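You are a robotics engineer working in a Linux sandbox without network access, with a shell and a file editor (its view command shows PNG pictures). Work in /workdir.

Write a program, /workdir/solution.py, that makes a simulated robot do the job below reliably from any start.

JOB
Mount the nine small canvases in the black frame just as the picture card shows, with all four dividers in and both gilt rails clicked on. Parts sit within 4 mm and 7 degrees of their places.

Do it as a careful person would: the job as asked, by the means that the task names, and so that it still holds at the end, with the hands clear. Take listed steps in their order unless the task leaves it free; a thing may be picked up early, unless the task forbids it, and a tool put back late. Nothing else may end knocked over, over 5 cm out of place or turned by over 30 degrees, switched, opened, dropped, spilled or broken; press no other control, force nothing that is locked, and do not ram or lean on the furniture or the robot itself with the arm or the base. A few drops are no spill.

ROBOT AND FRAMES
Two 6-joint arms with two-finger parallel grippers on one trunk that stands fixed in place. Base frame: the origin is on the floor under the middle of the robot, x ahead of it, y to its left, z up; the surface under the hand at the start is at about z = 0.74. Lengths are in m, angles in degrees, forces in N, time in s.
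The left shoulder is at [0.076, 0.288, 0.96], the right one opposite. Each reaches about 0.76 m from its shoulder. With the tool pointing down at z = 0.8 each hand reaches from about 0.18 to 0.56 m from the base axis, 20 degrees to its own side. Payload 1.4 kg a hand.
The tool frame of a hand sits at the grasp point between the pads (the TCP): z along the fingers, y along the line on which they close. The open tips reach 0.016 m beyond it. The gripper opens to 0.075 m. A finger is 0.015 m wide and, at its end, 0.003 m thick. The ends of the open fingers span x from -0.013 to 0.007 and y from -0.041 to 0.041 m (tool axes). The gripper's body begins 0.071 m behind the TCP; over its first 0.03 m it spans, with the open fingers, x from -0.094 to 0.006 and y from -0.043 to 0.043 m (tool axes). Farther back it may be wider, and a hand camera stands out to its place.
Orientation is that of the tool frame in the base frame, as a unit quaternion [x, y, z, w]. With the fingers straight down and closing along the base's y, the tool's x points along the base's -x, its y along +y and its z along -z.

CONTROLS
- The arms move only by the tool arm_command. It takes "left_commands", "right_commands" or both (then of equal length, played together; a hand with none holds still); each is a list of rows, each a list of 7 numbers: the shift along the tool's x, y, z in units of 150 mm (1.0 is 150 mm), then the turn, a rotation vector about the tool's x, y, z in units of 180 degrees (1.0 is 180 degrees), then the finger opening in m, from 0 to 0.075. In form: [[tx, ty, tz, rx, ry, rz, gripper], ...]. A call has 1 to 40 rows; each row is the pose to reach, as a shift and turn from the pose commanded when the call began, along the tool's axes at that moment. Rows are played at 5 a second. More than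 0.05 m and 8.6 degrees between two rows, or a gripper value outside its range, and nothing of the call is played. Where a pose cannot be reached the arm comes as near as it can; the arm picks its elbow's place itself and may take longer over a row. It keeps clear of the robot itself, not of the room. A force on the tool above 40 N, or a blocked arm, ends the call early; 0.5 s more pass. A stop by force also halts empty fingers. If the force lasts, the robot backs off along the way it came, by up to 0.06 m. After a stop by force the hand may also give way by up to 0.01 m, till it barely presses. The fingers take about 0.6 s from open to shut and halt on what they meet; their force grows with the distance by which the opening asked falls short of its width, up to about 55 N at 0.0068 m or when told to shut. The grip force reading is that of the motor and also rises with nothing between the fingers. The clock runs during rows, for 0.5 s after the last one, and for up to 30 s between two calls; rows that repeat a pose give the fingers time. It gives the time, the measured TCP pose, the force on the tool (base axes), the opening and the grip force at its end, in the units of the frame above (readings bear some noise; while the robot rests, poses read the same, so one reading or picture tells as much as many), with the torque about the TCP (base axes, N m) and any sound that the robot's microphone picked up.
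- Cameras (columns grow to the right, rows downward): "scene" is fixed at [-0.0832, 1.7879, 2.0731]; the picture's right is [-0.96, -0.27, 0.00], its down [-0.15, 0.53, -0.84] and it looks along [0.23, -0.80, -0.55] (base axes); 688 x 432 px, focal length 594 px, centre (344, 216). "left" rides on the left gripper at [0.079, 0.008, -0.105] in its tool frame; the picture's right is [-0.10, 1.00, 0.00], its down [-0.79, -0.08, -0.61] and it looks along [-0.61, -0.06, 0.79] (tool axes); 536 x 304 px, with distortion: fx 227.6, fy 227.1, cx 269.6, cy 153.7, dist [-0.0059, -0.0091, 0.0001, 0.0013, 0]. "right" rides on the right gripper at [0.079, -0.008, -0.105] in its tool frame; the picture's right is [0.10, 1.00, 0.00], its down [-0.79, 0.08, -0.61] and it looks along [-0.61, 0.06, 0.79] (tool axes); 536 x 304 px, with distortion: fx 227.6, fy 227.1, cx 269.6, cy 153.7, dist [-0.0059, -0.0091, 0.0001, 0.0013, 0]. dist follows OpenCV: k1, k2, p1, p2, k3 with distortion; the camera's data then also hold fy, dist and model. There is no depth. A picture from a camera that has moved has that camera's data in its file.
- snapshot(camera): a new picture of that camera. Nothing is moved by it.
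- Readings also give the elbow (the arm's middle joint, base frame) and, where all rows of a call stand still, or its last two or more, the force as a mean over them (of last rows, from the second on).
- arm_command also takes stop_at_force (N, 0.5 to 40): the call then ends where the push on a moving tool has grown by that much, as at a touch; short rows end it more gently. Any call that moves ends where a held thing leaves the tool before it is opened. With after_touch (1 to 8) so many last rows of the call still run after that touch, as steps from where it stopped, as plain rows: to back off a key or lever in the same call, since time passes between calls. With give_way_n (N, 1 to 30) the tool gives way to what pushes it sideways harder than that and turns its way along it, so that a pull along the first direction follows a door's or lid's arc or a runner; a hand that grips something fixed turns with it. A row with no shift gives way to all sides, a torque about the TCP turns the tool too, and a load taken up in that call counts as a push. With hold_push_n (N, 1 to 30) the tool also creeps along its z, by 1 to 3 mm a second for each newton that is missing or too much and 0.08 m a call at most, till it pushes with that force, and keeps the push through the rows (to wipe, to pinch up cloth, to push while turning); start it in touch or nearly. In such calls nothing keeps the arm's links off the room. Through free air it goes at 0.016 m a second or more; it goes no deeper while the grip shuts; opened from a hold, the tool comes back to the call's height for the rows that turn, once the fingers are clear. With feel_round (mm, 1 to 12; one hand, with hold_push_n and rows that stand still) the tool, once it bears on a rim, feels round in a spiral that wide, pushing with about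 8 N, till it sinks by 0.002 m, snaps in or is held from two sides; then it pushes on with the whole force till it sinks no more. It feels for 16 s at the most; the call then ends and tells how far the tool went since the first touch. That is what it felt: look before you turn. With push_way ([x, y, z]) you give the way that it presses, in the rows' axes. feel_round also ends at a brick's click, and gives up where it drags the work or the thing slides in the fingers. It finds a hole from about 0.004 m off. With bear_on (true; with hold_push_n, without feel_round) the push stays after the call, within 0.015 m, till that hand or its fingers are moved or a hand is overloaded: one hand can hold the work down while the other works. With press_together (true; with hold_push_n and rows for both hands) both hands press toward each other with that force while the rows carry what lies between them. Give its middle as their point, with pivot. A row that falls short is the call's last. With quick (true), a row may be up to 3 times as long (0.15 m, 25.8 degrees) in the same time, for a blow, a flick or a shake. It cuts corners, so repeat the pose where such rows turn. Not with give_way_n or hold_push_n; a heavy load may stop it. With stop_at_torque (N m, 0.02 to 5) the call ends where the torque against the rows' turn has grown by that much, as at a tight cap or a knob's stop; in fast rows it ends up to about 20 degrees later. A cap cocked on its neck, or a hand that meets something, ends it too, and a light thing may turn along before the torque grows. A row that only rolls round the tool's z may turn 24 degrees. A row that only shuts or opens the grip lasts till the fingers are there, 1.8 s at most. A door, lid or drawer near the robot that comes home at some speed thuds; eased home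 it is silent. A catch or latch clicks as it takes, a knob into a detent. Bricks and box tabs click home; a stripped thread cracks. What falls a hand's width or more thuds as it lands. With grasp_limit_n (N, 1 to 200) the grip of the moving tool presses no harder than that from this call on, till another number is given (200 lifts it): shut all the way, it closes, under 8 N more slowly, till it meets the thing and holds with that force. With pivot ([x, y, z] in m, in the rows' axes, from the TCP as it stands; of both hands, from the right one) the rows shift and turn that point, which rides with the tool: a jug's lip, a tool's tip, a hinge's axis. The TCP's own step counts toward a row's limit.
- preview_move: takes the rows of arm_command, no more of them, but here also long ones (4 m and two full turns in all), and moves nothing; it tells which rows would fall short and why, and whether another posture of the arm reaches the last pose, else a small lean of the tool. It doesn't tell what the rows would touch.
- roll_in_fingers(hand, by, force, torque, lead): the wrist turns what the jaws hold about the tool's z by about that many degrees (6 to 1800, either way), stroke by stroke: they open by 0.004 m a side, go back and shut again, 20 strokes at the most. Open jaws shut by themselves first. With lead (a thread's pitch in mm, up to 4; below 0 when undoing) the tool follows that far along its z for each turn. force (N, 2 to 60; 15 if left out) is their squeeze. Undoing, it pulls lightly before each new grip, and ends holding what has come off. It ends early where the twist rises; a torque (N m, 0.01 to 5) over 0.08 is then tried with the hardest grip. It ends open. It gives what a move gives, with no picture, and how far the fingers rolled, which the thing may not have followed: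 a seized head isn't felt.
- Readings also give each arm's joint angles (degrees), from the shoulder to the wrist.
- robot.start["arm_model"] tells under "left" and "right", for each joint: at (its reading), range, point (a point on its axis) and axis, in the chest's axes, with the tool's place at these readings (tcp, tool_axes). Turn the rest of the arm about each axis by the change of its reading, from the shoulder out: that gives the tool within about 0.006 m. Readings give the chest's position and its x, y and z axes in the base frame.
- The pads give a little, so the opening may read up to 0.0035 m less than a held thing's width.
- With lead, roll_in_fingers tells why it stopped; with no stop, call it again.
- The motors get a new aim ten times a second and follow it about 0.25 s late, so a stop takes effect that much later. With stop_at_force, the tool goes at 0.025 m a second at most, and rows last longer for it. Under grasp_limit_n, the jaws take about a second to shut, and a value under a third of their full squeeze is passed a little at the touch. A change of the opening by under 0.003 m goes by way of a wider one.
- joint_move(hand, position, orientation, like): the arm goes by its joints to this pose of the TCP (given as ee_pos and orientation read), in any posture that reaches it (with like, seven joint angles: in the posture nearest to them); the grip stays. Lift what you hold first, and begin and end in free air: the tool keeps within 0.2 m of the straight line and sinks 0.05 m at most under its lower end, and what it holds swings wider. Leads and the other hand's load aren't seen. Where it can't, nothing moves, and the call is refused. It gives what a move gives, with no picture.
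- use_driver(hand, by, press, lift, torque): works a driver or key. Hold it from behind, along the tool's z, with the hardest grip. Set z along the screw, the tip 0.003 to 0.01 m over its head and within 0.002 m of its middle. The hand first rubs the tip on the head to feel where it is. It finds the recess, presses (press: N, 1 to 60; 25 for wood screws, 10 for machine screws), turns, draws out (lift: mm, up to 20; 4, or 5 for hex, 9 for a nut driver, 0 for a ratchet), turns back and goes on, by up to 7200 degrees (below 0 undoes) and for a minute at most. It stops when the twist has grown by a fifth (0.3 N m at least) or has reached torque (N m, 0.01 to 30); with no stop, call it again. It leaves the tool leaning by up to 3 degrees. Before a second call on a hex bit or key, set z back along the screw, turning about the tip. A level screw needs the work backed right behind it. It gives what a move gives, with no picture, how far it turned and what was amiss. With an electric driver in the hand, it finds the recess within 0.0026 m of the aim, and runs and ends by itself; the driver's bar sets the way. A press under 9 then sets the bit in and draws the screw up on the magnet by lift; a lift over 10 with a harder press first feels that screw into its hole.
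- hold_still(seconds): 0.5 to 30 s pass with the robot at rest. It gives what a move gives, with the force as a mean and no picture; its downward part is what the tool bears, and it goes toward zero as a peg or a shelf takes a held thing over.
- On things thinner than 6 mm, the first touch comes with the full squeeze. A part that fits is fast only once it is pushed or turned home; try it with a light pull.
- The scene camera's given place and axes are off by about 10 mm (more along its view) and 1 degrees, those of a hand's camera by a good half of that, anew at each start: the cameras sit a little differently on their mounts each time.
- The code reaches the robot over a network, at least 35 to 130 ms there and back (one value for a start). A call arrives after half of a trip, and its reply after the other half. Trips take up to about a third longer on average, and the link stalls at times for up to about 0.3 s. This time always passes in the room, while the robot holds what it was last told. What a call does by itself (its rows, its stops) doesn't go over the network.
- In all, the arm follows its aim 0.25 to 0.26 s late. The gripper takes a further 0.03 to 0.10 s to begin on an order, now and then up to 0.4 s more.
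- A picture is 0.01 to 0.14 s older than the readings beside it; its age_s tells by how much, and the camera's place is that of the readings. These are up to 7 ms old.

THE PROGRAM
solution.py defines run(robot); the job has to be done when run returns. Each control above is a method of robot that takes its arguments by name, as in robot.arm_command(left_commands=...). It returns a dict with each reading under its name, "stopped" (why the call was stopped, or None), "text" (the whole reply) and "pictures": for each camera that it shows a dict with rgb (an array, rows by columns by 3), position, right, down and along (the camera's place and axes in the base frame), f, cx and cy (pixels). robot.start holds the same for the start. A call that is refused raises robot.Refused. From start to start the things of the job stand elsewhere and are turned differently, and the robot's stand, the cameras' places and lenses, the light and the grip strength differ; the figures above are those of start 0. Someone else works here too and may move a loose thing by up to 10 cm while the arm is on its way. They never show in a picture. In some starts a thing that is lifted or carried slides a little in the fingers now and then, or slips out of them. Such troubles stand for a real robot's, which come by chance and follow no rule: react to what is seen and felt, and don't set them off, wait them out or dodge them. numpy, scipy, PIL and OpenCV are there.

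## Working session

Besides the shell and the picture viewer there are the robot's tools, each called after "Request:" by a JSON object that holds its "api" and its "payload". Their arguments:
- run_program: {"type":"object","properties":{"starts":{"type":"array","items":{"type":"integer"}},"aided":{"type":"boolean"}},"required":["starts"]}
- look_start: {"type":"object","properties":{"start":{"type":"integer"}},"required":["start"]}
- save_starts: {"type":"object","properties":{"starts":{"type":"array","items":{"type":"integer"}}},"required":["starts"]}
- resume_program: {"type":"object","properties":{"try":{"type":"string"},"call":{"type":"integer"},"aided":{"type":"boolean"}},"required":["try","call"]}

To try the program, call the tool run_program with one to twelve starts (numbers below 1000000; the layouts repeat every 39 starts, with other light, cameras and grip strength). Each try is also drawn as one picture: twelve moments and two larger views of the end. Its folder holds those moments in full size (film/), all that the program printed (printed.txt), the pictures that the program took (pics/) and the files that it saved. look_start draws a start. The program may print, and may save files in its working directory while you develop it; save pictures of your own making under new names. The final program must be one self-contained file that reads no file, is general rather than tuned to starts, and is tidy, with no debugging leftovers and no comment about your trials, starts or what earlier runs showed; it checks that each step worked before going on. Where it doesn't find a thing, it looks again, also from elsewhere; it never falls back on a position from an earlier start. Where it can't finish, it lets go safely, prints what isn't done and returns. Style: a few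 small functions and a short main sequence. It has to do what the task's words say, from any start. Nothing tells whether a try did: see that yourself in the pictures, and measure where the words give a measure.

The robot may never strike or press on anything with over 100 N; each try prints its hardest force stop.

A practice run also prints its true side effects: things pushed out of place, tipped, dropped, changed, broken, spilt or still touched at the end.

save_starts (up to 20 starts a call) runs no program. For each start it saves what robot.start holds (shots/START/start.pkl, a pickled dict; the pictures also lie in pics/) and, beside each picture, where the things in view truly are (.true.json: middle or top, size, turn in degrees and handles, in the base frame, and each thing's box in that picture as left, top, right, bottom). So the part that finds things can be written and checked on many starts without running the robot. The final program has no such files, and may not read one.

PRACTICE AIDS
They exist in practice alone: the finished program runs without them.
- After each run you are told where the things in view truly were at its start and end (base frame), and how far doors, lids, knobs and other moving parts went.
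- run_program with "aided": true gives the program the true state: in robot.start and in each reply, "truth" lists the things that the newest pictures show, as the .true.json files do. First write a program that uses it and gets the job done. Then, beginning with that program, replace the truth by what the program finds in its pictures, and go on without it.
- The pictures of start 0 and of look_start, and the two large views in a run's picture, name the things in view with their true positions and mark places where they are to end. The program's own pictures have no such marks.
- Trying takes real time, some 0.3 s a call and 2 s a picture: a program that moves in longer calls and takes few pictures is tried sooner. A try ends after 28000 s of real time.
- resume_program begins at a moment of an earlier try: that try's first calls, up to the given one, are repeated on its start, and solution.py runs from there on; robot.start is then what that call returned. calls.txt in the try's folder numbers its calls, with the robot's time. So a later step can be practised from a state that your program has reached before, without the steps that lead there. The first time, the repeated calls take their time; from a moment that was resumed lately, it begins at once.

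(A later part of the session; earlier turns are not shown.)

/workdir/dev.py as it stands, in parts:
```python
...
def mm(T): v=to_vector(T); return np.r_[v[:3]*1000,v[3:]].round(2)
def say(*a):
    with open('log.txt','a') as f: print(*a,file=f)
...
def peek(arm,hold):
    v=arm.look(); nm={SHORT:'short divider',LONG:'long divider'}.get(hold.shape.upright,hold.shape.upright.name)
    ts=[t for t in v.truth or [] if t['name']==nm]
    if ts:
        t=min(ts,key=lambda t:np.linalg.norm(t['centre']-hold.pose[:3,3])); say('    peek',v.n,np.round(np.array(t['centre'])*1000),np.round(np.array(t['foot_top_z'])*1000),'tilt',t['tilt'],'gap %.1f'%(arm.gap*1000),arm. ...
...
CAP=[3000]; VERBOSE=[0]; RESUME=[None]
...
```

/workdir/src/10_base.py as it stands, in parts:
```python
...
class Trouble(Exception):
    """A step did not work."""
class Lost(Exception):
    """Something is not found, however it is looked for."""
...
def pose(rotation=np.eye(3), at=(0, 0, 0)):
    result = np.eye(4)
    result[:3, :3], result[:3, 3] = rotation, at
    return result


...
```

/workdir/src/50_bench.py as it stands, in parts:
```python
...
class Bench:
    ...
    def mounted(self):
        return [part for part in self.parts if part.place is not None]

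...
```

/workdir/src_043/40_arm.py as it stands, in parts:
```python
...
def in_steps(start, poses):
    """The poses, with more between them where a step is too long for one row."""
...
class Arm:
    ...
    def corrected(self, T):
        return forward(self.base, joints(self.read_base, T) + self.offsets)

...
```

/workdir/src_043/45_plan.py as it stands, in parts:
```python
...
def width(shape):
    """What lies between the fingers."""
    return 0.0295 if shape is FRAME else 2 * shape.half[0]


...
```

```bash
cd /workdir && cat > exp_drop.py <<'E'
exec(open('/workdir/dev.py').read())
import random
# practice only: lets each bar fall once on its way, to exercise the recovery
B=[None]; DROPPED=set(); ARMED=[False]; rnd=random.Random(os.getcwd())
KINDS=lambda s: s in BARS
_send=Arm.send
def send(self,aims):
    b=B[0]
    if ARMED[0] and b.hold and b.hold.arm is self:
        ARMED[0]=False; rows=in_steps(self.aim,aims); k=rnd.randint(1,len(rows)); _send(self,rows[:k])
        hold=b.hold; self.goal=self.corrected(self.aim); self.opening=width(hold.shape)+.004; _send(self,[self.aim]*3); self.opening=0; _send(self,[self.aim]*4)
        say('DROP',hold.shape.name,mm(hold.pose).round()); peek(self,hold)
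        self.goal,self.trim=self.hand,np.zeros(6); raise Trouble('dropped for practice')
    _send(self,aims)
Arm.send=send
_mount=mount
def mount(bench,place):
    key=(bench.hold.shape.name,len(bench.mounted()))
    if key not in DROPPED and KINDS(bench.hold.shape): DROPPED.add(key); ARMED[0]=True
    _mount(bench,place)
_np=next_part
def next_part(bench):
    B[0]=bench
    loose=[p for p in bench.loose() if p.shape in BARS]
    if not loose: raise Lost('all bars in')
    return min(loose,key=lambda p:(not p.askew,{SHORT:0,LONG:1,RAIL:3}[p.shape.upright],p is not bench.current,np.linalg.norm(p.pose[:3,3]-bench.right.base)))
CAP[0]=1700
E
cp exp_drop.py solution.py
```

```text
(no output)
```

Request:
{"api": "run_program", "payload": {"starts": [1,5,9,14,20,24,27,31], "aided": true}}

```text
start 1: the program ran to its end; ended at 1140 s after 461 calls; force stops 0; side effects: none; picture: runs/044_start1/film.png
truly, at the start (base frame, m): floater frame middle [0.443, -0.124, 0.751], turned -90.0 degrees; short divider middle [0.437, 0.168, 0.757], turned -90.0 degrees; long divider middle [0.437, 0.124, 0.757], turned -90.0 degrees; short divider middle [0.437, 0.08, 0.757], turned -90.0 degrees; long divider middle [0.437, 0.036, 0.757], turned -90.0 degrees; moon canvas middle [0.631, -0.411, 0.751], turned -170.0 degrees; cloud canvas middle [0.539, -0.568, 0.751], turned -144.0 degrees; bird canvas middle [0.427, -0.568, 0.751], turned 170.0 degrees; mountain canvas middle [0.433, -0.475, 0.751], turned -107.0 degrees; sun canvas middle [0.449, -0.314, 0.751], turned 103.0 degrees; barn canvas middle [0.312, -0.461, 0.751], turned -3.0 degrees; lake canvas middle [0.267, -0.285, 0.751], turned 29.0 degrees; tree canvas middle [0.618, -0.235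, 0.751], turned -18.0 degrees; field canvas middle [0.308, -0.384, 0.751], turned -3.0 degrees; gilt rail middle [0.384, 0.252, 0.747], turned -89.0 degrees; gilt rail middle [0.458, 0.341, 0.747], turned 64.0 degrees
truly, at the end (base frame, m): floater frame middle [0.396, -0.122, 0.751], turned -91.0 degrees; short divider middle [0.397, -0.089, 0.751], turned -91.0 degrees; long divider middle [0.436, 0.124, 0.757], turned -90.0 degrees; short divider middle [0.404, -0.136, 0.766], turned -91.0 degrees; long divider middle [0.408, -0.137, 0.756], turned -92.0 degrees; moon canvas middle [0.631, -0.411, 0.751], turned -170.0 degrees; cloud canvas middle [0.539, -0.568, 0.751], turned -144.0 degrees; bird canvas middle [0.427, -0.568, 0.751], turned 170.0 degrees; mountain canvas middle [0.433, -0.475, 0.751], turned -107.0 degrees; sun canvas middle [0.449, -0.314, 0.751], turned 103.0 degrees; barn canvas middle [0.312, -0.461, 0.751], turned -3.0 degrees; lake canvas middle [0.292, -0.297, 0.751], turned 0.0 degrees; tree canvas middle [0.618, -0.235, 0.751], turned -18.0 degrees; field canvas middle [0.308, -0.384, 0.751], turned -3.0 degrees; gilt rail middle [0.384, 0.252, 0.747], turned -89.0 degrees; gilt rail middle [0.458, 0.341, 0.747], turned 64.0 degrees
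A step is taken again: dropped for practice
A step is taken again: the fingers do not get round the grey divider
A step is taken again: dropped for practice
Stopped: a white divider is not found
Not mounted: grey divider, white divider, white divider, moon canvas, cloud canvas, bird canvas, mountain canvas, sun canvas, barn canvas, lake canvas, tree canvas, field canvas, gilt rail, gilt rail. Rails clicked on: 0.

start 5: the program ran to its end; ended at 1457 s after 634 calls; force stops 0; side effects: none; picture: runs/044_start5/film.png
truly, at the start (base frame, m): floater frame middle [0.368, -0.053, 0.751], turned -91.0 degrees; short divider middle [0.407, 0.258, 0.757], turned -83.0 degrees; long divider middle [0.413, 0.214, 0.757], turned -83.0 degrees; short divider middle [0.418, 0.17, 0.757], turned -83.0 degrees; long divider middle [0.424, 0.127, 0.757], turned -83.0 degrees; moon canvas middle [0.403, -0.494, 0.751], turned 6.0 degrees; cloud canvas middle [0.219, -0.409, 0.751], turned -52.0 degrees; bird canvas middle [0.348, -0.412, 0.751], turned 106.0 degrees; mountain canvas middle [0.55, -0.194, 0.751], turned 1.0 degrees; sun canvas middle [0.55, -0.318, 0.751], turned 140.0 degrees; barn canvas middle [0.367, -0.317, 0.751], turned -26.0 degrees; lake canvas middle [0.676, -0.416, 0.751], turned 97.0 degrees; tree canvas middle [0.452, -0.27, 0.751], turned 78.0 degrees; field canvas middle [0.271, -0.322, 0.751], turned -40.0 degrees; gilt rail middle [0.335, 0.343, 0.747], turned -85.0 degrees; gilt rail middle [0.436, 0.447, 0.747], turned 101.0 degrees
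truly, at the end (base frame, m): floater frame middle [0.368, -0.053, 0.751], turned -91.0 degrees; short divider middle [0.413, 0.234, 0.757], turned -78.0 degrees; long divider middle [0.422, 0.191, 0.757], turned -78.0 degrees; short divider middle [0.489, 0.342, 0.745], turned -135.0 degrees; long divider middle [0.44, 0.104, 0.759], turned 84.0 degrees; moon canvas middle [0.403, -0.494, 0.751], turned 6.0 degrees; cloud canvas middle [0.219, -0.409, 0.751], turned -52.0 degrees; bird canvas middle [0.348, -0.412, 0.751], turned 106.0 degrees; mountain canvas middle [0.55, -0.194, 0.751], turned 1.0 degrees; sun canvas middle [0.55, -0.318, 0.751], turned 140.0 degrees; barn canvas middle [0.367, -0.317, 0.751], turned -26.0 degrees; lake canvas middle [0.676, -0.416, 0.751], turned 97.0 degrees; tree canvas middle [0.452, -0.27, 0.751], turned 78.0 degrees; field canvas middle [0.271, -0.322, 0.751], turned -40.0 degrees; gilt rail middle [0.335, 0.343, 0.747], turned -85.0 degrees; gilt rail middle [0.436, 0.447, 0.747], turned 101.0 degrees
A step is taken again: dropped for practice
A step is taken again: the fingers missed the grey divider
A step is taken again: the fingers do not get round the grey divider
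A step is taken again: the fingers do not get round the grey divider
A step is taken again: the fingers do not get round the grey divider
A step is taken again: the fingers do not get round the grey divider
A step is taken again: the fingers do not get round the grey divider
A step is taken again: the fingers do not get round the grey divider
A step is taken again: the fingers do not get round the grey divider
Stopped: a grey divider does not go into its place
Not mounted: grey divider, white divider, grey divider, white divider, moon canvas, cloud canvas, bird canvas, mountain canvas, sun canvas, barn canvas, lake canvas, tree canvas, field canvas, gilt rail, gilt rail. Rails clicked on: 0.

start 9: the program ran to its end; ended at 1722 s after 778 calls; force stops 0; side effects: none; picture: runs/044_start9/film.png
truly, at the start (base frame, m): floater frame middle [0.524, -0.042, 0.751], turned -100.0 degrees; short divider middle [0.488, 0.266, 0.757], turned -90.0 degrees; long divider middle [0.488, 0.222, 0.757], turned -90.0 degrees; short divider middle [0.488, 0.178, 0.757], turned -90.0 degrees; long divider middle [0.488, 0.134, 0.757], turned -90.0 degrees; moon canvas middle [0.305, -0.399, 0.751], turned -63.0 degrees; cloud canvas middle [0.413, -0.355, 0.751], turned -85.0 degrees; bird canvas middle [0.334, -0.127, 0.751], turned -114.0 degrees; mountain canvas middle [0.698, -0.434, 0.751], turned 42.0 degrees; sun canvas middle [0.33, 0.063, 0.751], turned -34.0 degrees; barn canvas middle [0.535, -0.359, 0.751], turned 31.0 degrees; lake canvas middle [0.499, -0.48, 0.751], turned 119.0 degrees; tree canvas middle [0.528, -0.261, 0.751], turned 86.0 degrees; field canvas middle [0.332, -0.209, 0.751], turned 167.0 degrees; gilt rail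 middle [0.55, 0.388, 0.747], turned -80.0 degrees; gilt rail middle [0.434, 0.331, 0.747], turned -93.0 degrees
truly, at the end (base frame, m): floater frame middle [0.394, -0.023, 0.751], turned -101.0 degrees; short divider middle [0.387, -0.056, 0.751], turned -101.0 degrees; long divider middle [0.426, -0.03, 0.751], turned 169.0 degrees; short divider middle [0.4, 0.009, 0.751], turned -101.0 degrees; long divider middle [0.361, -0.017, 0.751], turned 169.0 degrees; moon canvas middle [0.305, -0.399, 0.751], turned -63.0 degrees; cloud canvas middle [0.413, -0.355, 0.751], turned -85.0 degrees; bird canvas middle [0.28, -0.297, 0.751], turned -100.0 degrees; mountain canvas middle [0.698, -0.434, 0.751], turned 42.0 degrees; sun canvas middle [0.281, 0.18, 0.751], turned -9.0 degrees; barn canvas middle [0.535, -0.359, 0.751], turned 31.0 degrees; lake canvas middle [0.499, -0.48, 0.751], turned 119.0 degrees; tree canvas middle [0.528, -0.261, 0.751], turned 86.0 degrees; field canvas middle [0.332, -0.209, 0.751], turned 167.0 degrees; gilt rail middle [0.414, 0.083, 0.763], turned -101.0 degrees; gilt rail middle [0.367, 0.377, 0.747], turned 65.0 degrees
A step is taken again: dropped for practice
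A step is taken again: dropped for practice
A step is taken again: the fingers missed the white divider
A step is taken again: the fingers missed the white divider
A step is taken again: the fingers missed the white divider
A step is taken again: the fingers missed the white divider
A step is taken again: the fingers missed the white divider
A step is taken again: dropped for practice
A step is taken again: the fingers missed the tipped white divider
A step is taken again: the fingers missed the tipped white divider
A step is taken again: the fingers missed the white divider
A step is taken again: dropped for practice
A step is taken again: dropped for practice
A step is taken again: dropped for practice
A step is taken again: the fingers missed the gilt rail
A step is taken again: the fingers missed the gilt rail
A step is taken again: the fingers missed the gilt rail
Stopped: dev time cap
Not mounted: moon canvas, cloud canvas, bird canvas, mountain canvas, sun canvas, barn canvas, lake canvas, tree canvas, field canvas, gilt rail. Rails clicked on: 1.

start 14: the program ran to its end; ended at 1453 s after 649 calls; force stops 0; side effects: none; picture: runs/044_start14/film.png
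truly, at the start (base frame, m): floater frame middle [0.474, -0.09, 0.751], turned -88.0 degrees; short divider middle [0.533, 0.216, 0.757], turned -89.0 degrees; long divider middle [0.534, 0.172, 0.757], turned -89.0 degrees; short divider middle [0.535, 0.128, 0.757], turned -89.0 degrees; long divider middle [0.535, 0.084, 0.757], turned -89.0 degrees; moon canvas middle [0.495, -0.459, 0.751], turned -135.0 degrees; cloud canvas middle [0.409, -0.495, 0.751], turned -11.0 degrees; bird canvas middle [0.453, -0.272, 0.751], turned -1.0 degrees; mountain canvas middle [0.725, -0.402, 0.751], turned 40.0 degrees; sun canvas middle [0.699, -0.497, 0.751], turned -131.0 degrees; barn canvas middle [0.366, -0.35, 0.751], turned -51.0 degrees; lake canvas middle [0.466, -0.373, 0.751], turned 110.0 degrees; tree canvas middle [0.652, -0.297, 0.751], turned 164.0 degrees; field canvas middle [0.652, -0.054, 0.751], turned -12.0 degrees; gilt rail middle [0.564, 0.269, 0.747], turned -93.0 degrees; gilt rail middle [0.427, 0.341, 0.747], turned -100.0 degrees
truly, at the end (base frame, m): floater frame middle [0.419, -0.09, 0.751], turned -90.0 degrees; short divider middle [0.419, -0.057, 0.751], turned -90.0 degrees; long divider middle [0.452, -0.089, 0.751], turned 180.0 degrees; short divider middle [0.419, -0.123, 0.751], turned -90.0 degrees; long divider middle [0.386, -0.09, 0.751], turned -180.0 degrees; moon canvas middle [0.495, -0.459, 0.751], turned -135.0 degrees; cloud canvas middle [0.409, -0.495, 0.751], turned -11.0 degrees; bird canvas middle [0.453, -0.272, 0.751], turned -1.0 degrees; mountain canvas middle [0.725, -0.402, 0.751], turned 40.0 degrees; sun canvas middle [0.699, -0.497, 0.751], turned -131.0 degrees; barn canvas middle [0.366,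 -0.35, 0.751], turned -51.0 degrees; lake canvas middle [0.466, -0.373, 0.751], turned 110.0 degrees; tree canvas middle [0.652, -0.297, 0.751], turned 164.0 degrees; field canvas middle [0.652, -0.054, 0.751], turned -12.0 degrees; gilt rail middle [0.419, 0.018, 0.763], turned -90.0 degrees; gilt rail middle [0.419, -0.198, 0.763], turned 90.0 degrees
A step is taken again: dropped for practice
A step is taken again: dropped for practice
A step is taken again: the fingers missed the grey divider
A step is taken again: the fingers missed the grey divider
A step is taken again: the fingers missed the grey divider
A step is taken again: dropped for practice
A step is taken again: dropped for practice
A step is taken again: dropped for practice
A step is taken again: dropped for practice
A step is taken again: the fingers missed the gilt rail
Stopped: all bars in
Not mounted: moon canvas, cloud canvas, bird canvas, mountain canvas, sun canvas, barn canvas, lake canvas, tree canvas, field canvas. Rails clicked on: 2.

start 20: the program ran to its end; ended at 1176 s after 526 calls; force stops 0; side effects: none; picture: runs/044_start20/film.png
truly, at the start (base frame, m): floater frame middle [0.477, -0.03, 0.751], turned -92.0 degrees; short divider middle [0.462, 0.265, 0.757], turned -91.0 degrees; long divider middle [0.461, 0.221, 0.757], turned -91.0 degrees; short divider middle [0.46, 0.177, 0.757], turned -91.0 degrees; long divider middle [0.459, 0.133, 0.757], turned -91.0 degrees; moon canvas middle [0.315, -0.406, 0.751], turned -174.0 degrees; cloud canvas middle [0.629, -0.511, 0.751], turned 71.0 degrees; bird canvas middle [0.359, -0.482, 0.751], turned 102.0 degrees; mountain canvas middle [0.749, -0.341, 0.751], turned -86.0 degrees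; sun canvas middle [0.448, -0.323, 0.751], turned -26.0 degrees; barn canvas middle [0.341, -0.231, 0.751], turned 174.0 degrees; lake canvas middle [0.534, -0.298, 0.751], turned 122.0 degrees; tree canvas middle [0.419, -0.206, 0.751], turned -30.0 degrees; field canvas middle [0.336, -0.321, 0.751], turned -5.0 degrees; gilt rail middle [0.381, 0.346, 0.747], turned -91.0 degrees; gilt rail middle [0.556, 0.46, 0.747], turned 79.0 degrees
truly, at the end (base frame, m): floater frame middle [0.389, -0.023, 0.751], turned -91.0 degrees; short divider middle [0.389, 0.01, 0.751], turned -91.0 degrees; long divider middle [0.356, -0.023, 0.751], turned 179.0 degrees; short divider middle [0.388, -0.056, 0.751], turned -91.0 degrees; long divider middle [0.445, 0.024, 0.761], turned -148.0 degrees; moon canvas middle [0.315, -0.406, 0.751], turned -174.0 degrees; cloud canvas middle [0.629, -0.511, 0.751], turned 71.0 degrees; bird canvas middle [0.359, -0.482, 0.751], turned 102.0 degrees; mountain canvas middle [0.749, -0.341, 0.751], turned -86.0 degrees; sun canvas middle [0.448, -0.323, 0.751], turned -26.0 degrees; barn canvas middle [0.341, -0.231, 0.751], turned 174.0 degrees; lake canvas middle [0.534, -0.298, 0.751], turned 122.0 degrees; tree canvas middle [0.419, -0.206, 0.751], turned -30.0 degrees; field canvas middle [0.336, -0.321, 0.751], turned -5.0 degrees; gilt rail middle [0.381, 0.346, 0.747], turned -91.0 degrees; gilt rail middle [0.556, 0.46, 0.747], turned 79.0 degrees
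A step is taken again: the grey divider is not in the fingers
A step is taken again: dropped for practice
A step is taken again: the fingers missed the grey divider
A step is taken again: the grey divider is not in the fingers
A step is taken again: dropped for practice
A step is taken again: dropped for practice
A step is taken again: dropped for practice
Stopped: a white divider does not go into its place
Not mounted: white divider, moon canvas, cloud canvas, bird canvas, mountain canvas, sun canvas, barn canvas, lake canvas, tree canvas, field canvas, gilt rail, gilt rail. Rails clicked on: 0.

start 24: the program ran to its end; ended at 1711 s after 644 calls; force stops 0; side effects: none; picture: runs/044_start24/film.png
truly, at the start (base frame, m): floater frame middle [0.448, 0.006, 0.751], turned -80.0 degrees; short divider middle [0.477, 0.319, 0.757], turned -93.0 degrees; long divider middle [0.475, 0.275, 0.757], turned -93.0 degrees; short divider middle [0.472, 0.231, 0.757], turned -93.0 degrees; long divider middle [0.47, 0.187, 0.757], turned -93.0 degrees; moon canvas middle [0.304, -0.443, 0.751], turned 125.0 degrees; cloud canvas middle [0.429, -0.419, 0.751], turned 81.0 degrees; bird canvas middle [0.459, -0.222, 0.751], turned 37.0 degrees; mountain canvas middle [0.554, -0.432, 0.751], turned 15.0 degrees; sun canvas middle [0.374, -0.291, 0.751], turned -20.0 degrees; barn canvas middle [0.556, -0.257, 0.751], turned 170.0 degrees; lake canvas middle [0.671, -0.227, 0.751], turned 80.0 degrees; tree canvas middle [0.65, -0.334, 0.751], turned 171.0 degrees; field canvas middle [0.332, -0.197, 0.751], turned 45.0 degrees; gilt rail middle [0.483, 0.384, 0.747], turned -87.0 degrees; gilt rail middle [0.415, 0.464, 0.747], turned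 -114.0 degrees
truly, at the end (base frame, m): floater frame middle [0.398, -0.012, 0.751], turned -79.0 degrees; short divider middle [0.475, 0.318, 0.757], turned -92.0 degrees; long divider middle [0.473, 0.274, 0.757], turned -92.0 degrees; short divider middle [0.456, 0.146, 0.745], turned 90.0 degrees; long divider middle [0.469, 0.186, 0.757], turned -92.0 degrees; moon canvas middle [0.304, -0.443, 0.751], turned 125.0 degrees; cloud canvas middle [0.429, -0.419, 0.751], turned 81.0 degrees; bird canvas middle [0.459, -0.222, 0.751], turned 37.0 degrees; mountain canvas middle [0.554, -0.432, 0.751], turned 15.0 degrees; sun canvas middle [0.374, -0.291, 0.751], turned -20.0 degrees; barn canvas middle [0.556, -0.257, 0.751], turned 170.0 degrees; lake canvas middle [0.671, -0.227, 0.751], turned 80.0 degrees; tree canvas middle [0.65, -0.334, 0.751], turned 171.0 degrees; field canvas middle [0.332, -0.197, 0.751], turned 45.0 degrees; gilt rail middle [0.483, 0.384, 0.747], turned -87.0 degrees; gilt rail middle [0.415, 0.464, 0.747], turned -114.0 degrees
A step is taken again: dropped for practice
A step is taken again: the fingers missed the grey divider
A step is taken again: the fingers missed the grey divider
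A step is taken again: the fingers missed the grey divider
A step is taken again: the fingers missed the grey divider
A step is taken again: the fingers missed the grey divider
A step is taken again: the fingers missed the grey divider
A step is taken again: the fingers missed the grey divider
A step is taken again: the fingers missed the grey divider
A step is taken again: the fingers missed the grey divider
A step is taken again: the fingers missed the grey divider
A step is taken again: the fingers missed the grey divider
A step is taken again: the fingers missed the grey divider
A step is taken again: the fingers missed the grey divider
A step is taken again: the fingers missed the grey divider
A step is taken again: the fingers missed the grey divider
A step is taken again: the fingers missed the grey divider
A step is taken again: the fingers missed the grey divider
A step is taken again: the fingers missed the grey divider
A step is taken again: the fingers missed the grey divider
Stopped: dev time cap
Not mounted: grey divider, white divider, grey divider, white divider, moon canvas, cloud canvas, bird canvas, mountain canvas, sun canvas, barn canvas, lake canvas, tree canvas, field canvas, gilt rail, gilt rail. Rails clicked on: 0.

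start 27: the program ran to its end; ended at 1723 s after 637 calls; force stops 0; side effects: none; picture: runs/044_start27/film.png
truly, at the start (base frame, m): floater frame middle [0.522, -0.029, 0.751], turned -87.0 degrees; short divider middle [0.496, 0.268, 0.757], turned -92.0 degrees; long divider middle [0.495, 0.224, 0.757], turned -92.0 degrees; short divider middle [0.494, 0.18, 0.757], turned -92.0 degrees; long divider middle [0.492, 0.136, 0.757], turned -92.0 degrees; moon canvas middle [0.43, -0.363, 0.751], turned 108.0 degrees; cloud canvas middle [0.656, -0.39, 0.751], turned 27.0 degrees; bird canvas middle [0.461, -0.255, 0.751], turned -147.0 degrees; mountain canvas middle [0.324, -0.063, 0.751], turned -97.0 degrees; sun canvas middle [0.371, -0.508, 0.751], turned -111.0 degrees; barn canvas middle [0.535, -0.375, 0.751], turned 141.0 degrees; lake canvas middle [0.321, -0.299, 0.751], turned -179.0 degrees; tree canvas middle [0.567, -0.25, 0.751], turned 30.0 degrees; field canvas middle [0.305, -0.174, 0.751], turned 62.0 degrees; gilt rail middle [0.463, 0.351, 0.747], turned -92.0 degrees; gilt rail middle [0.518, 0.457, 0.747], turned 101.0 degrees
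truly, at the end (base frame, m): floater frame middle [0.398, -0.029, 0.751], turned -88.0 degrees; short divider middle [0.448, 0.004, 0.761], turned 73.0 degrees; long divider middle [0.492, 0.222, 0.757], turned -91.0 degrees; short divider middle [0.397, 0.005, 0.751], turned -88.0 degrees; long divider middle [0.491, 0.134, 0.757], turned -91.0 degrees; moon canvas middle [0.43, -0.363, 0.751], turned 108.0 degrees; cloud canvas middle [0.656, -0.39, 0.751], turned 27.0 degrees; bird canvas middle [0.461, -0.255, 0.751], turned -147.0 degrees; mountain canvas middle [0.283, 0.137, 0.751], turned 3.0 degrees; sun canvas middle [0.371, -0.508, 0.751], turned -111.0 degrees; barn canvas middle [0.535, -0.375, 0.751], turned 141.0 degrees; lake canvas middle [0.321, -0.299, 0.751], turned -179.0 degrees; tree canvas middle [0.567, -0.25, 0.751], turned 30.0 degrees; field canvas middle [0.281, -0.459, 0.751], turned -87.0 degrees; gilt rail middle [0.463, 0.351, 0.747], turned -92.0 degrees; gilt rail middle [0.518, 0.457, 0.747], turned 101.0 degrees
A step is taken again: dropped for practice
A step is taken again: the fingers missed the grey divider
A step is taken again: the grey divider is not in the fingers
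A step is taken again: the fingers do not get round the grey divider
A step is taken again: dropped for practice
A step is taken again: the fingers missed the tipped grey divider
A step is taken again: the fingers missed the tipped grey divider
A step is taken again: the fingers missed the tipped grey divider
Stopped: dev time cap
Not mounted: white divider, grey divider, white divider, moon canvas, cloud canvas, bird canvas, mountain canvas, sun canvas, barn canvas, lake canvas, tree canvas, field canvas, gilt rail, gilt rail. Rails clicked on: 0.

start 31: the program ran to its end; ended at 1751 s after 767 calls; force stops 0; side effects: none; picture: runs/044_start31/film.png
truly, at the start (base frame, m): floater frame middle [0.484, 0.025, 0.751], turned -89.0 degrees; short divider middle [0.471, 0.326, 0.757], turned -90.0 degrees; long divider middle [0.471, 0.282, 0.757], turned -90.0 degrees; short divider middle [0.471, 0.238, 0.757], turned -90.0 degrees; long divider middle [0.472, 0.194, 0.757], turned -90.0 degrees; moon canvas middle [0.605, -0.191, 0.751], turned -1.0 degrees; cloud canvas middle [0.609, -0.44, 0.751], turned -150.0 degrees; bird canvas middle [0.468, -0.153, 0.751], turned 92.0 degrees; mountain canvas middle [0.619, -0.339, 0.751], turned 73.0 degrees; sun canvas middle [0.359, -0.157, 0.751], turned -132.0 degrees; barn canvas middle [0.329, -0.359, 0.751], turned -37.0 degrees; lake canvas middle [0.443, -0.317, 0.751], turned 168.0 degrees; tree canvas middle [0.533, -0.316, 0.751], turned 23.0 degrees; field canvas middle [0.346, -0.273, 0.751], turned 37.0 degrees; gilt rail middle [0.488, 0.37, 0.747], turned -90.0 degrees; gilt rail middle [0.484, 0.459, 0.747], turned 61.0 degrees
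truly, at the end (base frame, m): 
A step is taken again: dropped for practice
A step is taken again: dropped for practice
A step is taken again: the fingers missed the grey divider
A step is taken again: dropped for practice
A step is taken again: dropped for practice
Stopped: dev time cap
Not mounted: white divider, moon canvas, cloud canvas, bird canvas, mountain canvas, sun canvas, barn canvas, lake canvas, tree canvas, field canvas, gilt rail, gilt rail. Rails clicked on: 0.
```

```bash
cd /workdir; for s in 1 5 24; do echo == $s; grep -E "DROP|peek|found|PLAN|TROUBLE|loose|WRONG|dip|gap|roll" runs/044_start$s/log.txt | sed -n '/DROP/,$p' | cut -c1-165 | head -48; done
```

```text
== 1
DROP grey divider [433.  39. 815.  -0.  -0. -90.]
    peek 44 [433.  40. 767.] [762. 772.] tilt 0 gap 0.0 [-2.0, 1.2, -0.4]
  TROUBLE dropped for practice
  found grey divider [433.88  40.   758.82   0.1   -0.01  90.47] 0.75 askew
  found white divider [437.93 127.91 751.59  -0.04  -0.04  90.66] 1.07 
  found grey divider [436.39 171.89 751.6    0.14   0.14  90.5 ] 0.91 
  found white divider [437.31 133.17 752.93  -0.01  -0.27  90.86] 0.83 
  found grey divider [436.28  55.77 753.89   0.07  -0.06  91.12] 0.70 
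  found grey divider [436.62 169.02 751.4   -0.    -0.02  90.31] 1.03 
  found white divider [377.22  25.07 752.22  -0.26   0.16  90.47] 0.73 
426 PLAN grey divider 0.4 left side -90 lean 8 [437. 169. 751.  90.] [395. -90. 746.  90.] True 
    loose 0.80 [-0.04 -0.24 -1.65  0.11  0.05 -0.08] ends 0.85 T(0 1 2 tilt 0/0) n 85
    dip 0.88 shown 1.00
    gap 12.7
484 PLAN grey divider 0.4 right side -90 lean 8 [436.  56. 754.  91.] [ 395. -155.  747.   89.] True 
    loose 0.10 [ 7.19 -1.5  -0.23 -0.02 -0.01  1.21] ends 0.32 T(-23 7 8 tilt 0/0) n 94
  TROUBLE the fingers do not get round the grey divider
535 PLAN grey divider 0.4 right side -90 lean 8 [436.  56. 754.  91.] [ 395. -155.  747.   89.] True 
    loose 0.08 [ 7.21 -2.94 -0.13 -0.05 -0.01 -0.5 ] ends 0.34 T(-22 6 8 tilt 0/0) n 97
  found white divider [441.   127.62 752.1    0.03   0.02  91.04] 0.87 
  found grey divider [437.32  38.17 753.35   0.04   0.08  90.69] 0.59 
  found white divider [ 370.32 -110.8   755.55   -0.02    0.1    88.57] 0.72 askew
621 PLAN white divider 0.3 right side -90 lean 0 [ 370. -111.  756.   89.] [ 380. -380.  740.   -1.] False askew
    loose 0.09 [ 4.62 -6.32  0.13 -0.   -0.    0.88] ends 0.71 T(144 -59 -3 tilt 0/0) n 113
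  found white divider [429.56 131.62 752.32   0.04  -0.08  91.4 ] 0.78 
  found grey divider [426.43  51.92 752.97  -0.25  -0.16  90.91] 0.74 
  found white divider [437.55  35.82 752.12  -0.01   0.06  90.17] 0.66 
669 PLAN grey divider 9.0 right side -90 lean 8 [426.  52. 753.  91.] [ 397. -155.  745.   89.] True 
    loose 0.46 [-9.42 -2.84  1.65  0.07 -0.07 -0.14] ends 0.21 T(-2 -4 7 tilt 0/0) n 121
    gap 13.0
DROP grey divider [ 404. -136.  800.   -0.    0.   90.]
    peek 124 [ 404. -136.  766.] [755. 777.] tilt 3 gap 0.0 [0.9, 0.1, 0.5]
  TROUBLE dropped for practice
  found grey divider [ 401.41 -140.13  765.59   -0.48   -0.61   92.94] 0.79 askew
  found white divider [437.53 130.45 753.44   0.04  -0.12  91.33] 0.77 
  found grey divider [ 400.87 -140.15  765.97   -0.48   -0.61   92.58] 0.81 askew
  found white divider [432.1  125.7  752.33   0.01   0.01  90.42] 1.06 
== 5
DROP grey divider [415. 126. 812.  -0.  -0. -85.]
    peek 39 [414. 139. 757.] [752. 762.] tilt 0 gap 0.0 [0.5, -0.7, 0.0]
  TROUBLE dropped for practice
  found white divider [409.23 210.95 751.76  -0.03  -0.03  96.43] 0.94 
  found grey divider [409.54 263.13 741.3    0.04   0.23  96.55] 0.43 
  found white divider [448.28 130.19 751.62  -0.03  -0.12  97.  ] 0.86 
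  found white divider [452.46 126.73 751.97  -0.06  -0.06  97.48] 0.88 
  found grey divider [402.41 254.94 751.85   0.2    0.1   96.24] 0.78 
  found white divider [410.57 210.41 751.91   0.     0.03  96.33] 0.82 
  found grey divider [481.67 145.18 739.66   0.12  -0.01  96.57] 0.54 askew
434 PLAN grey divider 11.4 left side -90 lean 0 [482. 145. 740.  97.] [492. 340. 740.  44.] False askew
    loose 0.43 [-0.5   0.07 -0.86  0.04 -0.    0.11] ends 0.39 T(2 68 13 tilt 0/0) n 87
    gap 0.0
  TROUBLE the fingers missed the grey divider
  found white divider [409.26 204.57 751.72  -0.09  -0.12  96.34] 0.90 
  found white divider [418.42 115.36 751.42   0.07  -0.    96.33] 0.90 
  found grey divider [406.49 247.61 752.06   0.04  -0.04  96.57] 0.89 
  found white divider [451.48 114.85 751.74  -0.05  -0.04  97.29] 0.90 
  found grey divider [406.   245.88 751.03   0.03  -0.05  96.25] 0.85 
  found white divider [409.02 200.99 751.81  -0.03  -0.02  95.86] 0.86 
  found grey divider [413.84 126.04 739.28   0.22  -0.11  96.09] 0.58 
774 PLAN grey divider 10.3 left side -90 lean 8 [414. 126. 739.  96.] [368. -24. 746.  89.] True 
    loose 0.53 [ -1.52 -10.12  -0.9    0.06   0.04   0.11] ends 0.42 T(4 10 14 tilt 0/0) n 137
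    dip 0.83 shown 1.00
  TROUBLE the fingers do not get round the grey divider
811 PLAN grey divider 10.9 left side -90 lean 0 [421. 121. 740.  98.] [368. -24. 746.  89.] True 
    loose 0.64 [ 1.21 -4.75  0.09  0.09 -0.02  0.12] ends 0.59 T(2 5 12 tilt 0/0) n 140
    dip 0.73 shown 1.00
  TROUBLE the fingers do not get round the grey divider
845 PLAN grey divider 9.0 left side -90 lean 0 [428. 121. 742.  99.] [368. -24. 746.  89.] True 
    loose 0.64 [ 1.02  4.43 -0.22  0.05  0.   -0.98] ends 0.61 T(3 3 10 tilt 0/0) n 143
    dip 0.72 shown 1.00
  TROUBLE the fingers do not get round the grey divider
879 PLAN grey divider 8.1 left side -90 lean 0 [426. 121. 743.  99.] [368. -24. 746.  89.] True 
    loose 0.88 [ 0.53  6.56  5.82 -0.28  0.01 -0.04] ends 0.82 T(2 -1 3 tilt 0/0) n 146
    dip 0.75 shown 1.00
  TROUBLE the fingers do not get round the grey divider
912 PLAN grey divider 3.2 left side -90 lean 0 [417. 117. 749.  98.] [368. -24. 746.  89.] True 
    loose 0.85 [ 0.66  1.09  0.31 -0.34 -0.07 -0.76] ends 0.82 T(4 -2 3 tilt 0/0) n 149
    dip 0.79 shown 1.00
  TROUBLE the fingers do not get round the grey divider
945 PLAN grey divider 4.0 left side -90 lean 8 [415. 117. 748.  98.] [368. -24. 746.  89.] True 
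    loose 0.85 [-0.14 -2.43  1.39 -0.19 -0.04 -0.26] ends 0.76 T(4 0 2 tilt 0/1) n 152
    dip 0.82 shown 1.00
  TROUBLE the fingers do not get round the grey divider
979 PLAN grey divider 3.5 left side -90 lean 0 [418. 117. 748.  99.] [368. -24. 746.  89.] True 
    loose 0.90 [ 0.56 -0.6   0.64 -0.01 -0.02  0.1 ] ends 0.77 T(3 -0 3 tilt 0/1) n 155
    dip 0.73 shown 1.00
== 24
DROP grey divider [451. 131. 819.   0.  -0. -86.]
    peek 41 [456. 146. 745.] [740. 750.] tilt 180 gap 0.0 [-2.2, 0.2, 0.5]
  TROUBLE dropped for practice
  found white divider [466.99 187.62 751.8    0.36  -0.57  87.66] 0.96 
  found white divider [470.29 275.29 751.88  -0.06  -0.06  87.55] 0.88 
  found grey divider [470.04 321.59 751.65  -0.03  -0.05  87.41] 1.07 
  found grey divider [378.88 148.2  738.63   0.3   -0.56  90.77] 0.46 
274 PLAN grey divider 0.0 left side -90 lean 0 [379. 148. 739.  91.] [388.  18. 746. 101.] True 
    loose 0.58 [-3.31  0.68 -0.41 -0.07  0.48 -0.61] ends 0.33 T(1 -78 1 tilt 180/0) n 57
    dip 1.14 shown 1.00
    gap 0.0
  TROUBLE the fingers missed the grey divider
  found white divider [464.36 187.72 752.78  -0.14  -0.12  87.67] 1.15 
  found white divider [468.18 275.21 752.68  -0.2   -0.19  87.39] 1.15 
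  found grey divider [469.73 318.93 752.4   -0.05   0.16  87.65] 1.11 
  found grey divider [373.65 170.74 755.39   0.02  -0.12  90.05] 0.44 
319 PLAN grey divider 0.3 left side -90 lean 8 [374. 171. 755.  90.] [388.  18. 746. 101.] True 
    loose 0.29 [-5.88 -6.76  0.42 -0.06  0.06 -3.16] ends 0.04 T(-15 -76 -16 tilt 180/0) n 62
    gap 0.0
  TROUBLE the fingers missed the grey divider
  found white divider [468.5  275.91 752.66  -0.17  -0.15  87.49] 1.15 
  found white divider [463.74 188.69 753.52  -0.     0.01  87.66] 1.15 
  found grey divider [470.38 319.79 752.29  -0.02   0.05  87.61] 1.11 
  found grey divider [376.38 157.48 744.86   0.05   0.03  90.01] 0.45 
350 PLAN grey divider 6.2 left side -90 lean 0 [376. 157. 745.  90.] [387.  18. 746. 101.] True 
    loose 0.27 [ 6.49 -8.15 -1.31  0.09 -0.05 -2.79] ends 0.02 T(-14 -72 -3 tilt 180/0) n 67
    gap 0.0
  TROUBLE the fingers missed the grey divider
  found white divider [468.45 275.91 752.55  -0.2   -0.19  87.42] 1.15 
  found white divider [464.55 188.25 752.7   -0.58   0.37  87.7 ] 1.15 
  found grey divider [470.19 319.75 752.14  -0.02   0.16  87.61] 1.13 
  found grey divider [376.6  157.84 745.35   0.    -0.02  90.1 ] 0.45 askew
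384 PLAN grey divider 6.0 left side -90 lean 0 [377. 158. 745.  90.] [308. 340. 740.  11.] False askew
    loose 0.28 [ 5.06 -0.03  0.63  0.01 -0.05 -3.06] ends 0.04 T(-13 -80 -6 tilt 180/0) n 72
    gap 0.0
  TROUBLE the fingers missed the grey divider
  found white divider [468.47 276.11 752.66  -0.23  -0.22  87.55] 1.15 
  found white divider [465.05 188.41 752.56  -0.64   0.27  87.83] 1.15 
  found grey divider [469.77 319.72 752.63  -0.     0.14  87.79] 1.13 
  found grey divider [373.95 169.87 755.33   0.03  -0.11  90.24] 0.43 
418 PLAN grey divider 0.0 left side -90 lean 0 [374. 170. 755.  90.] [387.  18. 746. 101.] True 
    loose 0.28 [-5.32 -1.42 -0.29 -0.    0.02 -3.56] ends 0.03 T(-14 -82 -15 tilt 180/0) n 76
    gap 0.0
  TROUBLE the fingers missed the grey divider
  found white divider [463.74 189.25 754.    -0.05  -0.04  87.7 ] 1.15 
  found white divider [468.77 276.53 752.86  -0.21  -0.2   87.52] 1.12 
  found grey divider [470.98 320.62 752.3   -0.14  -0.06  87.63] 1.10 
  found grey divider [378.35 148.52 737.98   0.42  -0.52  90.86] 0.47 
```

```bash
cd /workdir && for s in 20 27 31; do echo == $s; grep -E "DROP|peek|found|PLAN|TROUBLE|loose|WRONG|gap 0|roll|sits" runs/044_start$s/log.txt | tac | awk '/DROP/{c++} c<1||(/DROP/&&c==1)' | tac | cut -c1-150 | head -36; done; grep -h -A1 DROP runs/044_*/log.txt | grep peek | cut -c1-70
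```

```text
== 20
DROP white divider [441.  15. 818.  -0.  -0.  31.]
    peek 112 [445.  24. 761.] [756. 766.] tilt 0 gap 0.0 [1.2, -0.5, 1.2]
  TROUBLE dropped for practice
  found white divider [486.14  97.08 753.02  -0.     0.    88.81] 0.63 
680 PLAN white divider 2.1 left side -90 lean 0 [486.  97. 753.  89.] [417. -35. 746.  -1.] True 
    loose 0.14 [ 0.07  0.85 -0.12  0.    0.   -0.93] ends 0.55 T(-75 38 3 tilt 0/0) n 116
  found white divider [486.19  95.89 753.03   0.     0.    88.45] 0.64 
701 PLAN white divider 3.4 left side -90 lean 0 [486.  96. 753.  88.] [419. -36. 748.  -1.] True 
    loose 0.14 [ 1.24  0.89  0.1   0.02 -0.   -0.6 ] ends 0.54 T(-75 38 3 tilt 0/0) n 120
  found white divider [485.66  95.34 753.01   0.01   0.01  88.29] 0.66 
723 PLAN white divider 3.2 left side -90 lean 0 [486.  95. 753.  88.] [418. -36. 748.  -1.] True 
    loose 0.14 [ 0.38 -0.71 -0.02  0.04 -0.   -1.42] ends 0.54 T(-74 37 3 tilt 0/0) n 124
  found white divider [483.95  95.86 752.94  -0.01  -0.    88.5 ] 0.70 
745 PLAN white divider 3.4 left side -90 lean 0 [484.  96. 753.  88.] [420. -35. 748.  -1.] True 
    loose 0.14 [-0.27 -2.24 -0.08 -0.01 -0.   -1.83] ends 0.55 T(-74 37 3 tilt 0/0) n 128
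  found white divider [485.59  94.92 752.92  -0.     0.    88.35] 0.67 
768 PLAN white divider 3.4 left side -90 lean 0 [486.  95. 753.  88.] [419. -35. 748.  -1.] True 
    loose 0.13 [ 2.69  0.05  0.1   0.04  0.   -0.33] ends 0.55 T(-75 38 3 tilt 0/0) n 132
  found white divider [485.55  94.65 752.97   0.01   0.01  88.32] 0.64 
790 PLAN white divider 3.2 left side -90 lean 0 [486.  95. 753.  88.] [419. -36. 748.  -1.] True 
    loose 0.15 [ 1.3  -0.76 -0.09 -0.03  0.   -1.42] ends 0.55 T(-74 37 3 tilt 0/0) n 136
  found white divider [485.4   94.91 752.96   0.     0.01  88.44] 0.66 
811 PLAN white divider 3.3 left side -90 lean 0 [485.  95. 753.  88.] [419. -35. 748.  -1.] True 
    loose 0.16 [ 0.4  -0.92  0.01  0.02 -0.   -1.86] ends 0.55 T(-74 37 3 tilt 0/0) n 140
  found white divider [485.82  95.63 753.07  -0.     0.    88.55] 0.66 
832 PLAN white divider 2.7 left side -90 lean 0 [486.  96. 753.  89.] [418. -36. 747.  -1.] True 
    loose 0.13 [ 1.3  -0.4  -0.2   0.05 -0.   -0.85] ends 0.51 T(-75 38 3 tilt 0/0) n 144
  found white divider [485.25  94.99 753.07  -0.01  -0.    88.29] 0.65 
853 PLAN white divider 3.5 left side -90 lean 0 [485.  95. 753.  88.] [419. -35. 748.  -1.] True 
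    loose 0.17 [ 0.66 -0.38 -0.04 -0.   -0.   -1.45] ends 0.54 T(-74 37 3 tilt 0/0) n 148
  found white divider [485.39  95.76 752.86   0.01   0.01  88.4 ] 0.65 
874 PLAN white divider 3.9 left side -90 lean 0 [485.  96. 753.  88.] [418. -35. 748.  -1.] True 
    loose 0.17 [ 1.21 -0.55 -0.3   0.04  0.02 -0.96] ends 0.55 T(-75 38 3 tilt 0/0) n 152
  found white divider [485.28  95.39 752.85   0.01   0.01  88.46] 0.64 
896 PLAN white divider 3.7 left side -90 lean 0 [485.  95. 753.  88.] [419. -35. 748.  -1.] True 
    loose 0.18 [ 1.15 -1.75 -0.18  0.07 -0.   -1.  ] ends 0.53 T(-74 39 3 tilt 0/0) n 156
== 27
DROP grey divider [455.  20. 819.  -1.   0.  93.]
    peek 114 [441.   6. 763.] [756. 770.] tilt 90 gap 0.0 [0.4, 0.9, 0.7]
  TROUBLE dropped for practice
  found white divider [488.53 139.88 751.67  -0.02   0.01  90.69] 0.88 
  found white divider [491.09 229.1  751.79  -0.01   0.02  90.46] 0.91 
  found tipped grey divider [456.72  -8.69 746.76  -0.22   0.22  86.8 ] 0.68 askew
753 PLAN tipped grey divider 5.6 left side -90 lean 0 [457.  -9. 747.  87.] [313. 220. 740.  19.] False askew
    loose 0.16 [ 3.66 -0.1  -0.06  0.    0.02  2.91] ends 0.06 T(11 16 10 tilt 90/0) n 125
    gap 0.0
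  TROUBLE the fingers missed the tipped grey divider
  found white divider [493.62 141.7  751.77  -0.12  -0.15  90.53] 1.03 
  found white divider [493.33 229.63 751.74  -0.01  -0.02  90.42] 0.86 
  found white divider [495.13 144.17 753.74  -0.1   -0.21  89.63] 1.05 
  found white divider [497.39 237.24 753.29   0.15  -0.24  89.8 ] 0.79 
  found tipped grey divider [456.56  -5.7  746.87  -0.23   0.21  87.25] 0.67 askew
1133 PLAN tipped grey divider 5.3 right side -90 lean 0 [457.  -6. 747.  87.] [ 369. -420.  740.   48.] False askew
    loose 0.08 [ 5.65  5.51 -1.18 -0.    0.    1.76] ends 0.46 T(8 10 11 tilt 90/0) n 179
    gap 0.0
  TROUBLE the fingers missed the tipped grey divider
  found white divider [493.   232.65 752.14   0.14  -0.09  89.79] 0.79 
  found white divider [441.15  42.75 739.18  -0.23   0.07  84.86] 0.74 askew
  found tipped grey divider [453.84  -0.3  746.32  -0.12   0.17  85.52] 0.69 askew
1244 PLAN tipped grey divider 6.6 left side -90 lean 16 [454.  -0. 746.  86.] [510.  -2. 757.   3.] False askew
    loose 0.11 [ 3.69 -2.89 -0.02  0.   -0.01 -0.47] ends -0.01 T(6 17 10 tilt 90/0) n 192
    gap 0.0
  TROUBLE the fingers missed the tipped grey divider
  found white divider [492.71 142.76 751.71  -0.    -0.04  90.38] 0.94 
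  found white divider [486.96 229.05 751.48   0.08   0.06  90.3 ] 1.14 
  found white divider [272.26  -9.54 751.52  -0.05  -0.01   0.89] 0.53 askew
  found white divider [492.25 141.59 755.03  -0.11  -0.1   89.81] 0.95 
== 31
DROP white divider [419.  20. 792.  -0.  -0.   2.]
    peek 119 [391.  11. 761.] [756. 766.] tilt 180 gap 0.0 [-0.8, 1.2, 0.8]
  TROUBLE dropped for practice
  found white divider [375.08  63.   740.91  -0.08   0.04   7.95] 0.60 askew
740 PLAN white divider 0.3 right side 90 lean 8 [375.  63. 741.   8.] [ 364. -460.  740.  -88.] False askew
    loose 0.74 [ 4.28 -1.02  1.03  0.16  0.01  1.15] ends -0.02 T(3 -53 14 tilt 180/0) n 122
786 PLAN white divider 0.3 right side 90 lean 8 [ 361. -458.  740.  -88.] [418.  18. 746.   2.] True 
    loose 0.26 [ 2.19 -3.83 -0.23 -0.09 -0.   -0.05] ends 0.01 T(-4 -41 0 tilt 180/0) n 124
  found white divider [361.24  64.39 745.86   0.03  -0.03  92.6 ] 0.65 askew
824 PLAN white divider 9.2 left side -90 lean 8 [361.  64. 746.  93.] [308. 260. 740.   2.] False askew
    loose 0.06 [ 3.09  0.86  0.19  0.01  0.   -0.24] ends 0.54 T(-54 9 -0 tilt 0/0) n 132
  found white divider [361.09  64.22 745.84   0.05  -0.02  92.71] 0.64 askew
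862 PLAN white divider 7.9 left side -90 lean 8 [361.  64. 746.  93.] [308. 260. 740.   2.] False askew
    loose 0.08 [ 2.22 -2.07  0.01  0.14  0.02 -2.15] ends 0.49 T(-53 11 0 tilt 0/0) n 140
  found white divider [363.05  63.16 745.79   0.03  -0.02  92.61] 0.66 askew
898 PLAN white divider 9.2 left side -90 lean 8 [363.  63. 746.  93.] [308. 260. 740.   2.] False askew
    loose 0.10 [ 3.57 -0.91  0.11  0.05  0.02 -1.8 ] ends 0.58 T(-54 12 0 tilt 0/0) n 148
  found white divider [362.    63.49 745.79   0.03  -0.03  92.76] 0.65 askew
937 PLAN white divider 7.8 left side -90 lean 8 [362.  63. 746.  93.] [308. 260. 740.   2.] False askew
    loose 0.10 [ 2.44 -1.83  0.3   0.14  0.02 -3.03] ends 0.82 T(-53 10 -0 tilt 0/0) n 156
  found white divider [363.09  64.85 745.73   0.04  -0.01  92.66] 0.65 askew
972 PLAN white divider 10.0 left side -90 lean 8 [363.  65. 746.  93.] [308. 260. 740.   2.] False askew
    loose 0.10 [ 2.27 -0.55  0.16  0.03  0.02 -2.05] ends 0.55 T(-54 11 0 tilt 0/0) n 164
  found white divider [362.28  64.73 745.71   0.03  -0.04  92.6 ] 0.65 askew
1010 PLAN white divider 8.3 left side -90 lean 8 [362.  65. 746.  93.] [308. 260. 740.   2.] False askew
    loose 0.07 [ 2.52 -0.97  0.11  0.07  0.01 -0.9 ] ends 0.49 T(-54 12 0 tilt 0/0) n 172
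  found white divider [362.52  64.52 745.82   0.05  -0.01  92.59] 0.64 askew
1044 PLAN white divider 9.8 left side -90 lean 8 [363.  65. 746.  93.] [308. 260. 740.   2.] False askew
    loose 0.09 [ 2.79 -1.01  0.11  0.07  0.   -1.06] ends 0.64 T(-54 12 0 tilt 0/0) n 180
  found white divider [352.1   76.13 755.63   0.08  -0.06  92.57] 0.62 askew
1083 PLAN white divider 0.3 left side -90 lean 8 [352.  76. 756.  93.] [308. 260. 740.   2.] False askew
    loose 0.13 [-8.36 -0.17  0.06 -0.01 -0.   -2.72] ends -0.41 T(-55 -1 -10 tilt 0/0) n 188
  found white divider [360.68  64.5  745.77   0.05  -0.02  92.58] 0.64 askew
1117 PLAN white divider 9.8 left side -90 lean 8 [361.  64. 746.  93.] [308. 260. 740.   2.] False askew
    loose 0.11 [ 2.5   2.61 -1.92  0.08 -0.   -0.73] ends 0.38 T(-54 7 2 tilt 0/0) n 196
  found white divider [360.18  64.64 745.79   0.04  -0.04  92.72] 0.67 askew
    peek 44 [433.  40. 767.] [762. 772.] tilt 0 gap 0.0 [-2.0, 1.2, -0
    peek 124 [ 404. -136.  766.] [755. 777.] tilt 3 gap 0.0 [0.9, 0.1,
    peek 43 [524. 108. 757.] [752. 762.] tilt 0 gap 0.0 [0.5, -0.4, -0
    peek 69 [490.  -8. 759.] [746. 772.] tilt 5 gap 0.0 [-1.1, 0.5, 0.
    peek 96 [392. -90. 754.] [746. 762.] tilt 28 gap 0.0 [1.4, -1.0, -
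    peek 116 [495. -22. 761.] [756. 766.] tilt 0 gap 0.0 [-0.9, 0.7, 0
    peek 134 [447.  88. 758.] [740. 775.] tilt 6 gap 0.0 [-2.1, 1.3, 0
    peek 165 [ 433. -112.  763.] [756. 770.] tilt 0 gap 0.0 [1.1, 1.8,
    peek 55 [401.  23. 756.] [746. 767.] tilt 3 gap 0.0 [-2.3, 1.0, 0.
    peek 79 [437.  64. 761.] [756. 766.] tilt 0 gap 0.0 [-2.0, 1.3, 0.
    peek 97 [452. 122. 757.] [752. 762.] tilt 0 gap 0.0 [0.9, -0.1, -0
    peek 112 [445.  24. 761.] [756. 766.] tilt 0 gap 0.0 [1.2, -0.5, 1
    peek 41 [456. 146. 745.] [740. 750.] tilt 180 gap 0.0 [-2.2, 0.2, 
    peek 83 [424.  36. 757.] [746. 768.] tilt 4 gap 0.0 [0.1, 0.7, 0.4
    peek 114 [441.   6. 763.] [756. 770.] tilt 90 gap 0.0 [0.4, 0.9, 0
    peek 48 [407.  75. 757.] [746. 768.] tilt 3 gap 0.0 [-1.1, 1.5, -0
    peek 68 [443.  60. 759.] [746. 771.] tilt 4 gap 0.0 [-0.9, 0.5, 0.
    peek 100 [458. 163. 753.] [739. 767.] tilt 20 gap 0.0 [-0.2, 1.4, 
    peek 119 [391.  11. 761.] [756. 766.] tilt 180 gap 0.0 [-0.8, 1.2,
    peek 39 [414. 139. 757.] [752. 762.] tilt 0 gap 0.0 [0.5, -0.7, 0.
    peek 61 [394.  12. 761.] [756. 766.] tilt 0 gap 0.0 [1.0, -0.7, 0.
    peek 81 [448.  56. 759.] [746. 773.] tilt 90 gap 0.0 [-0.2, -0.4, 
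    peek 135 [470. 153. 757.] [752. 762.] tilt 0 gap 0.0 [0.6, -1.0, -
    peek 160 [459.  43. 761.] [756. 766.] tilt 0 gap 0.0 [-0.9, -0.4, 
    peek 181 [436. 314. 747.] [740. 754.] tilt 0 gap 0.0 [-0.9, 0.2, -
    peek 201 [471. 218. 759.] [752. 766.] tilt 0 gap 0.0 [-1.3, -0.2, 
```

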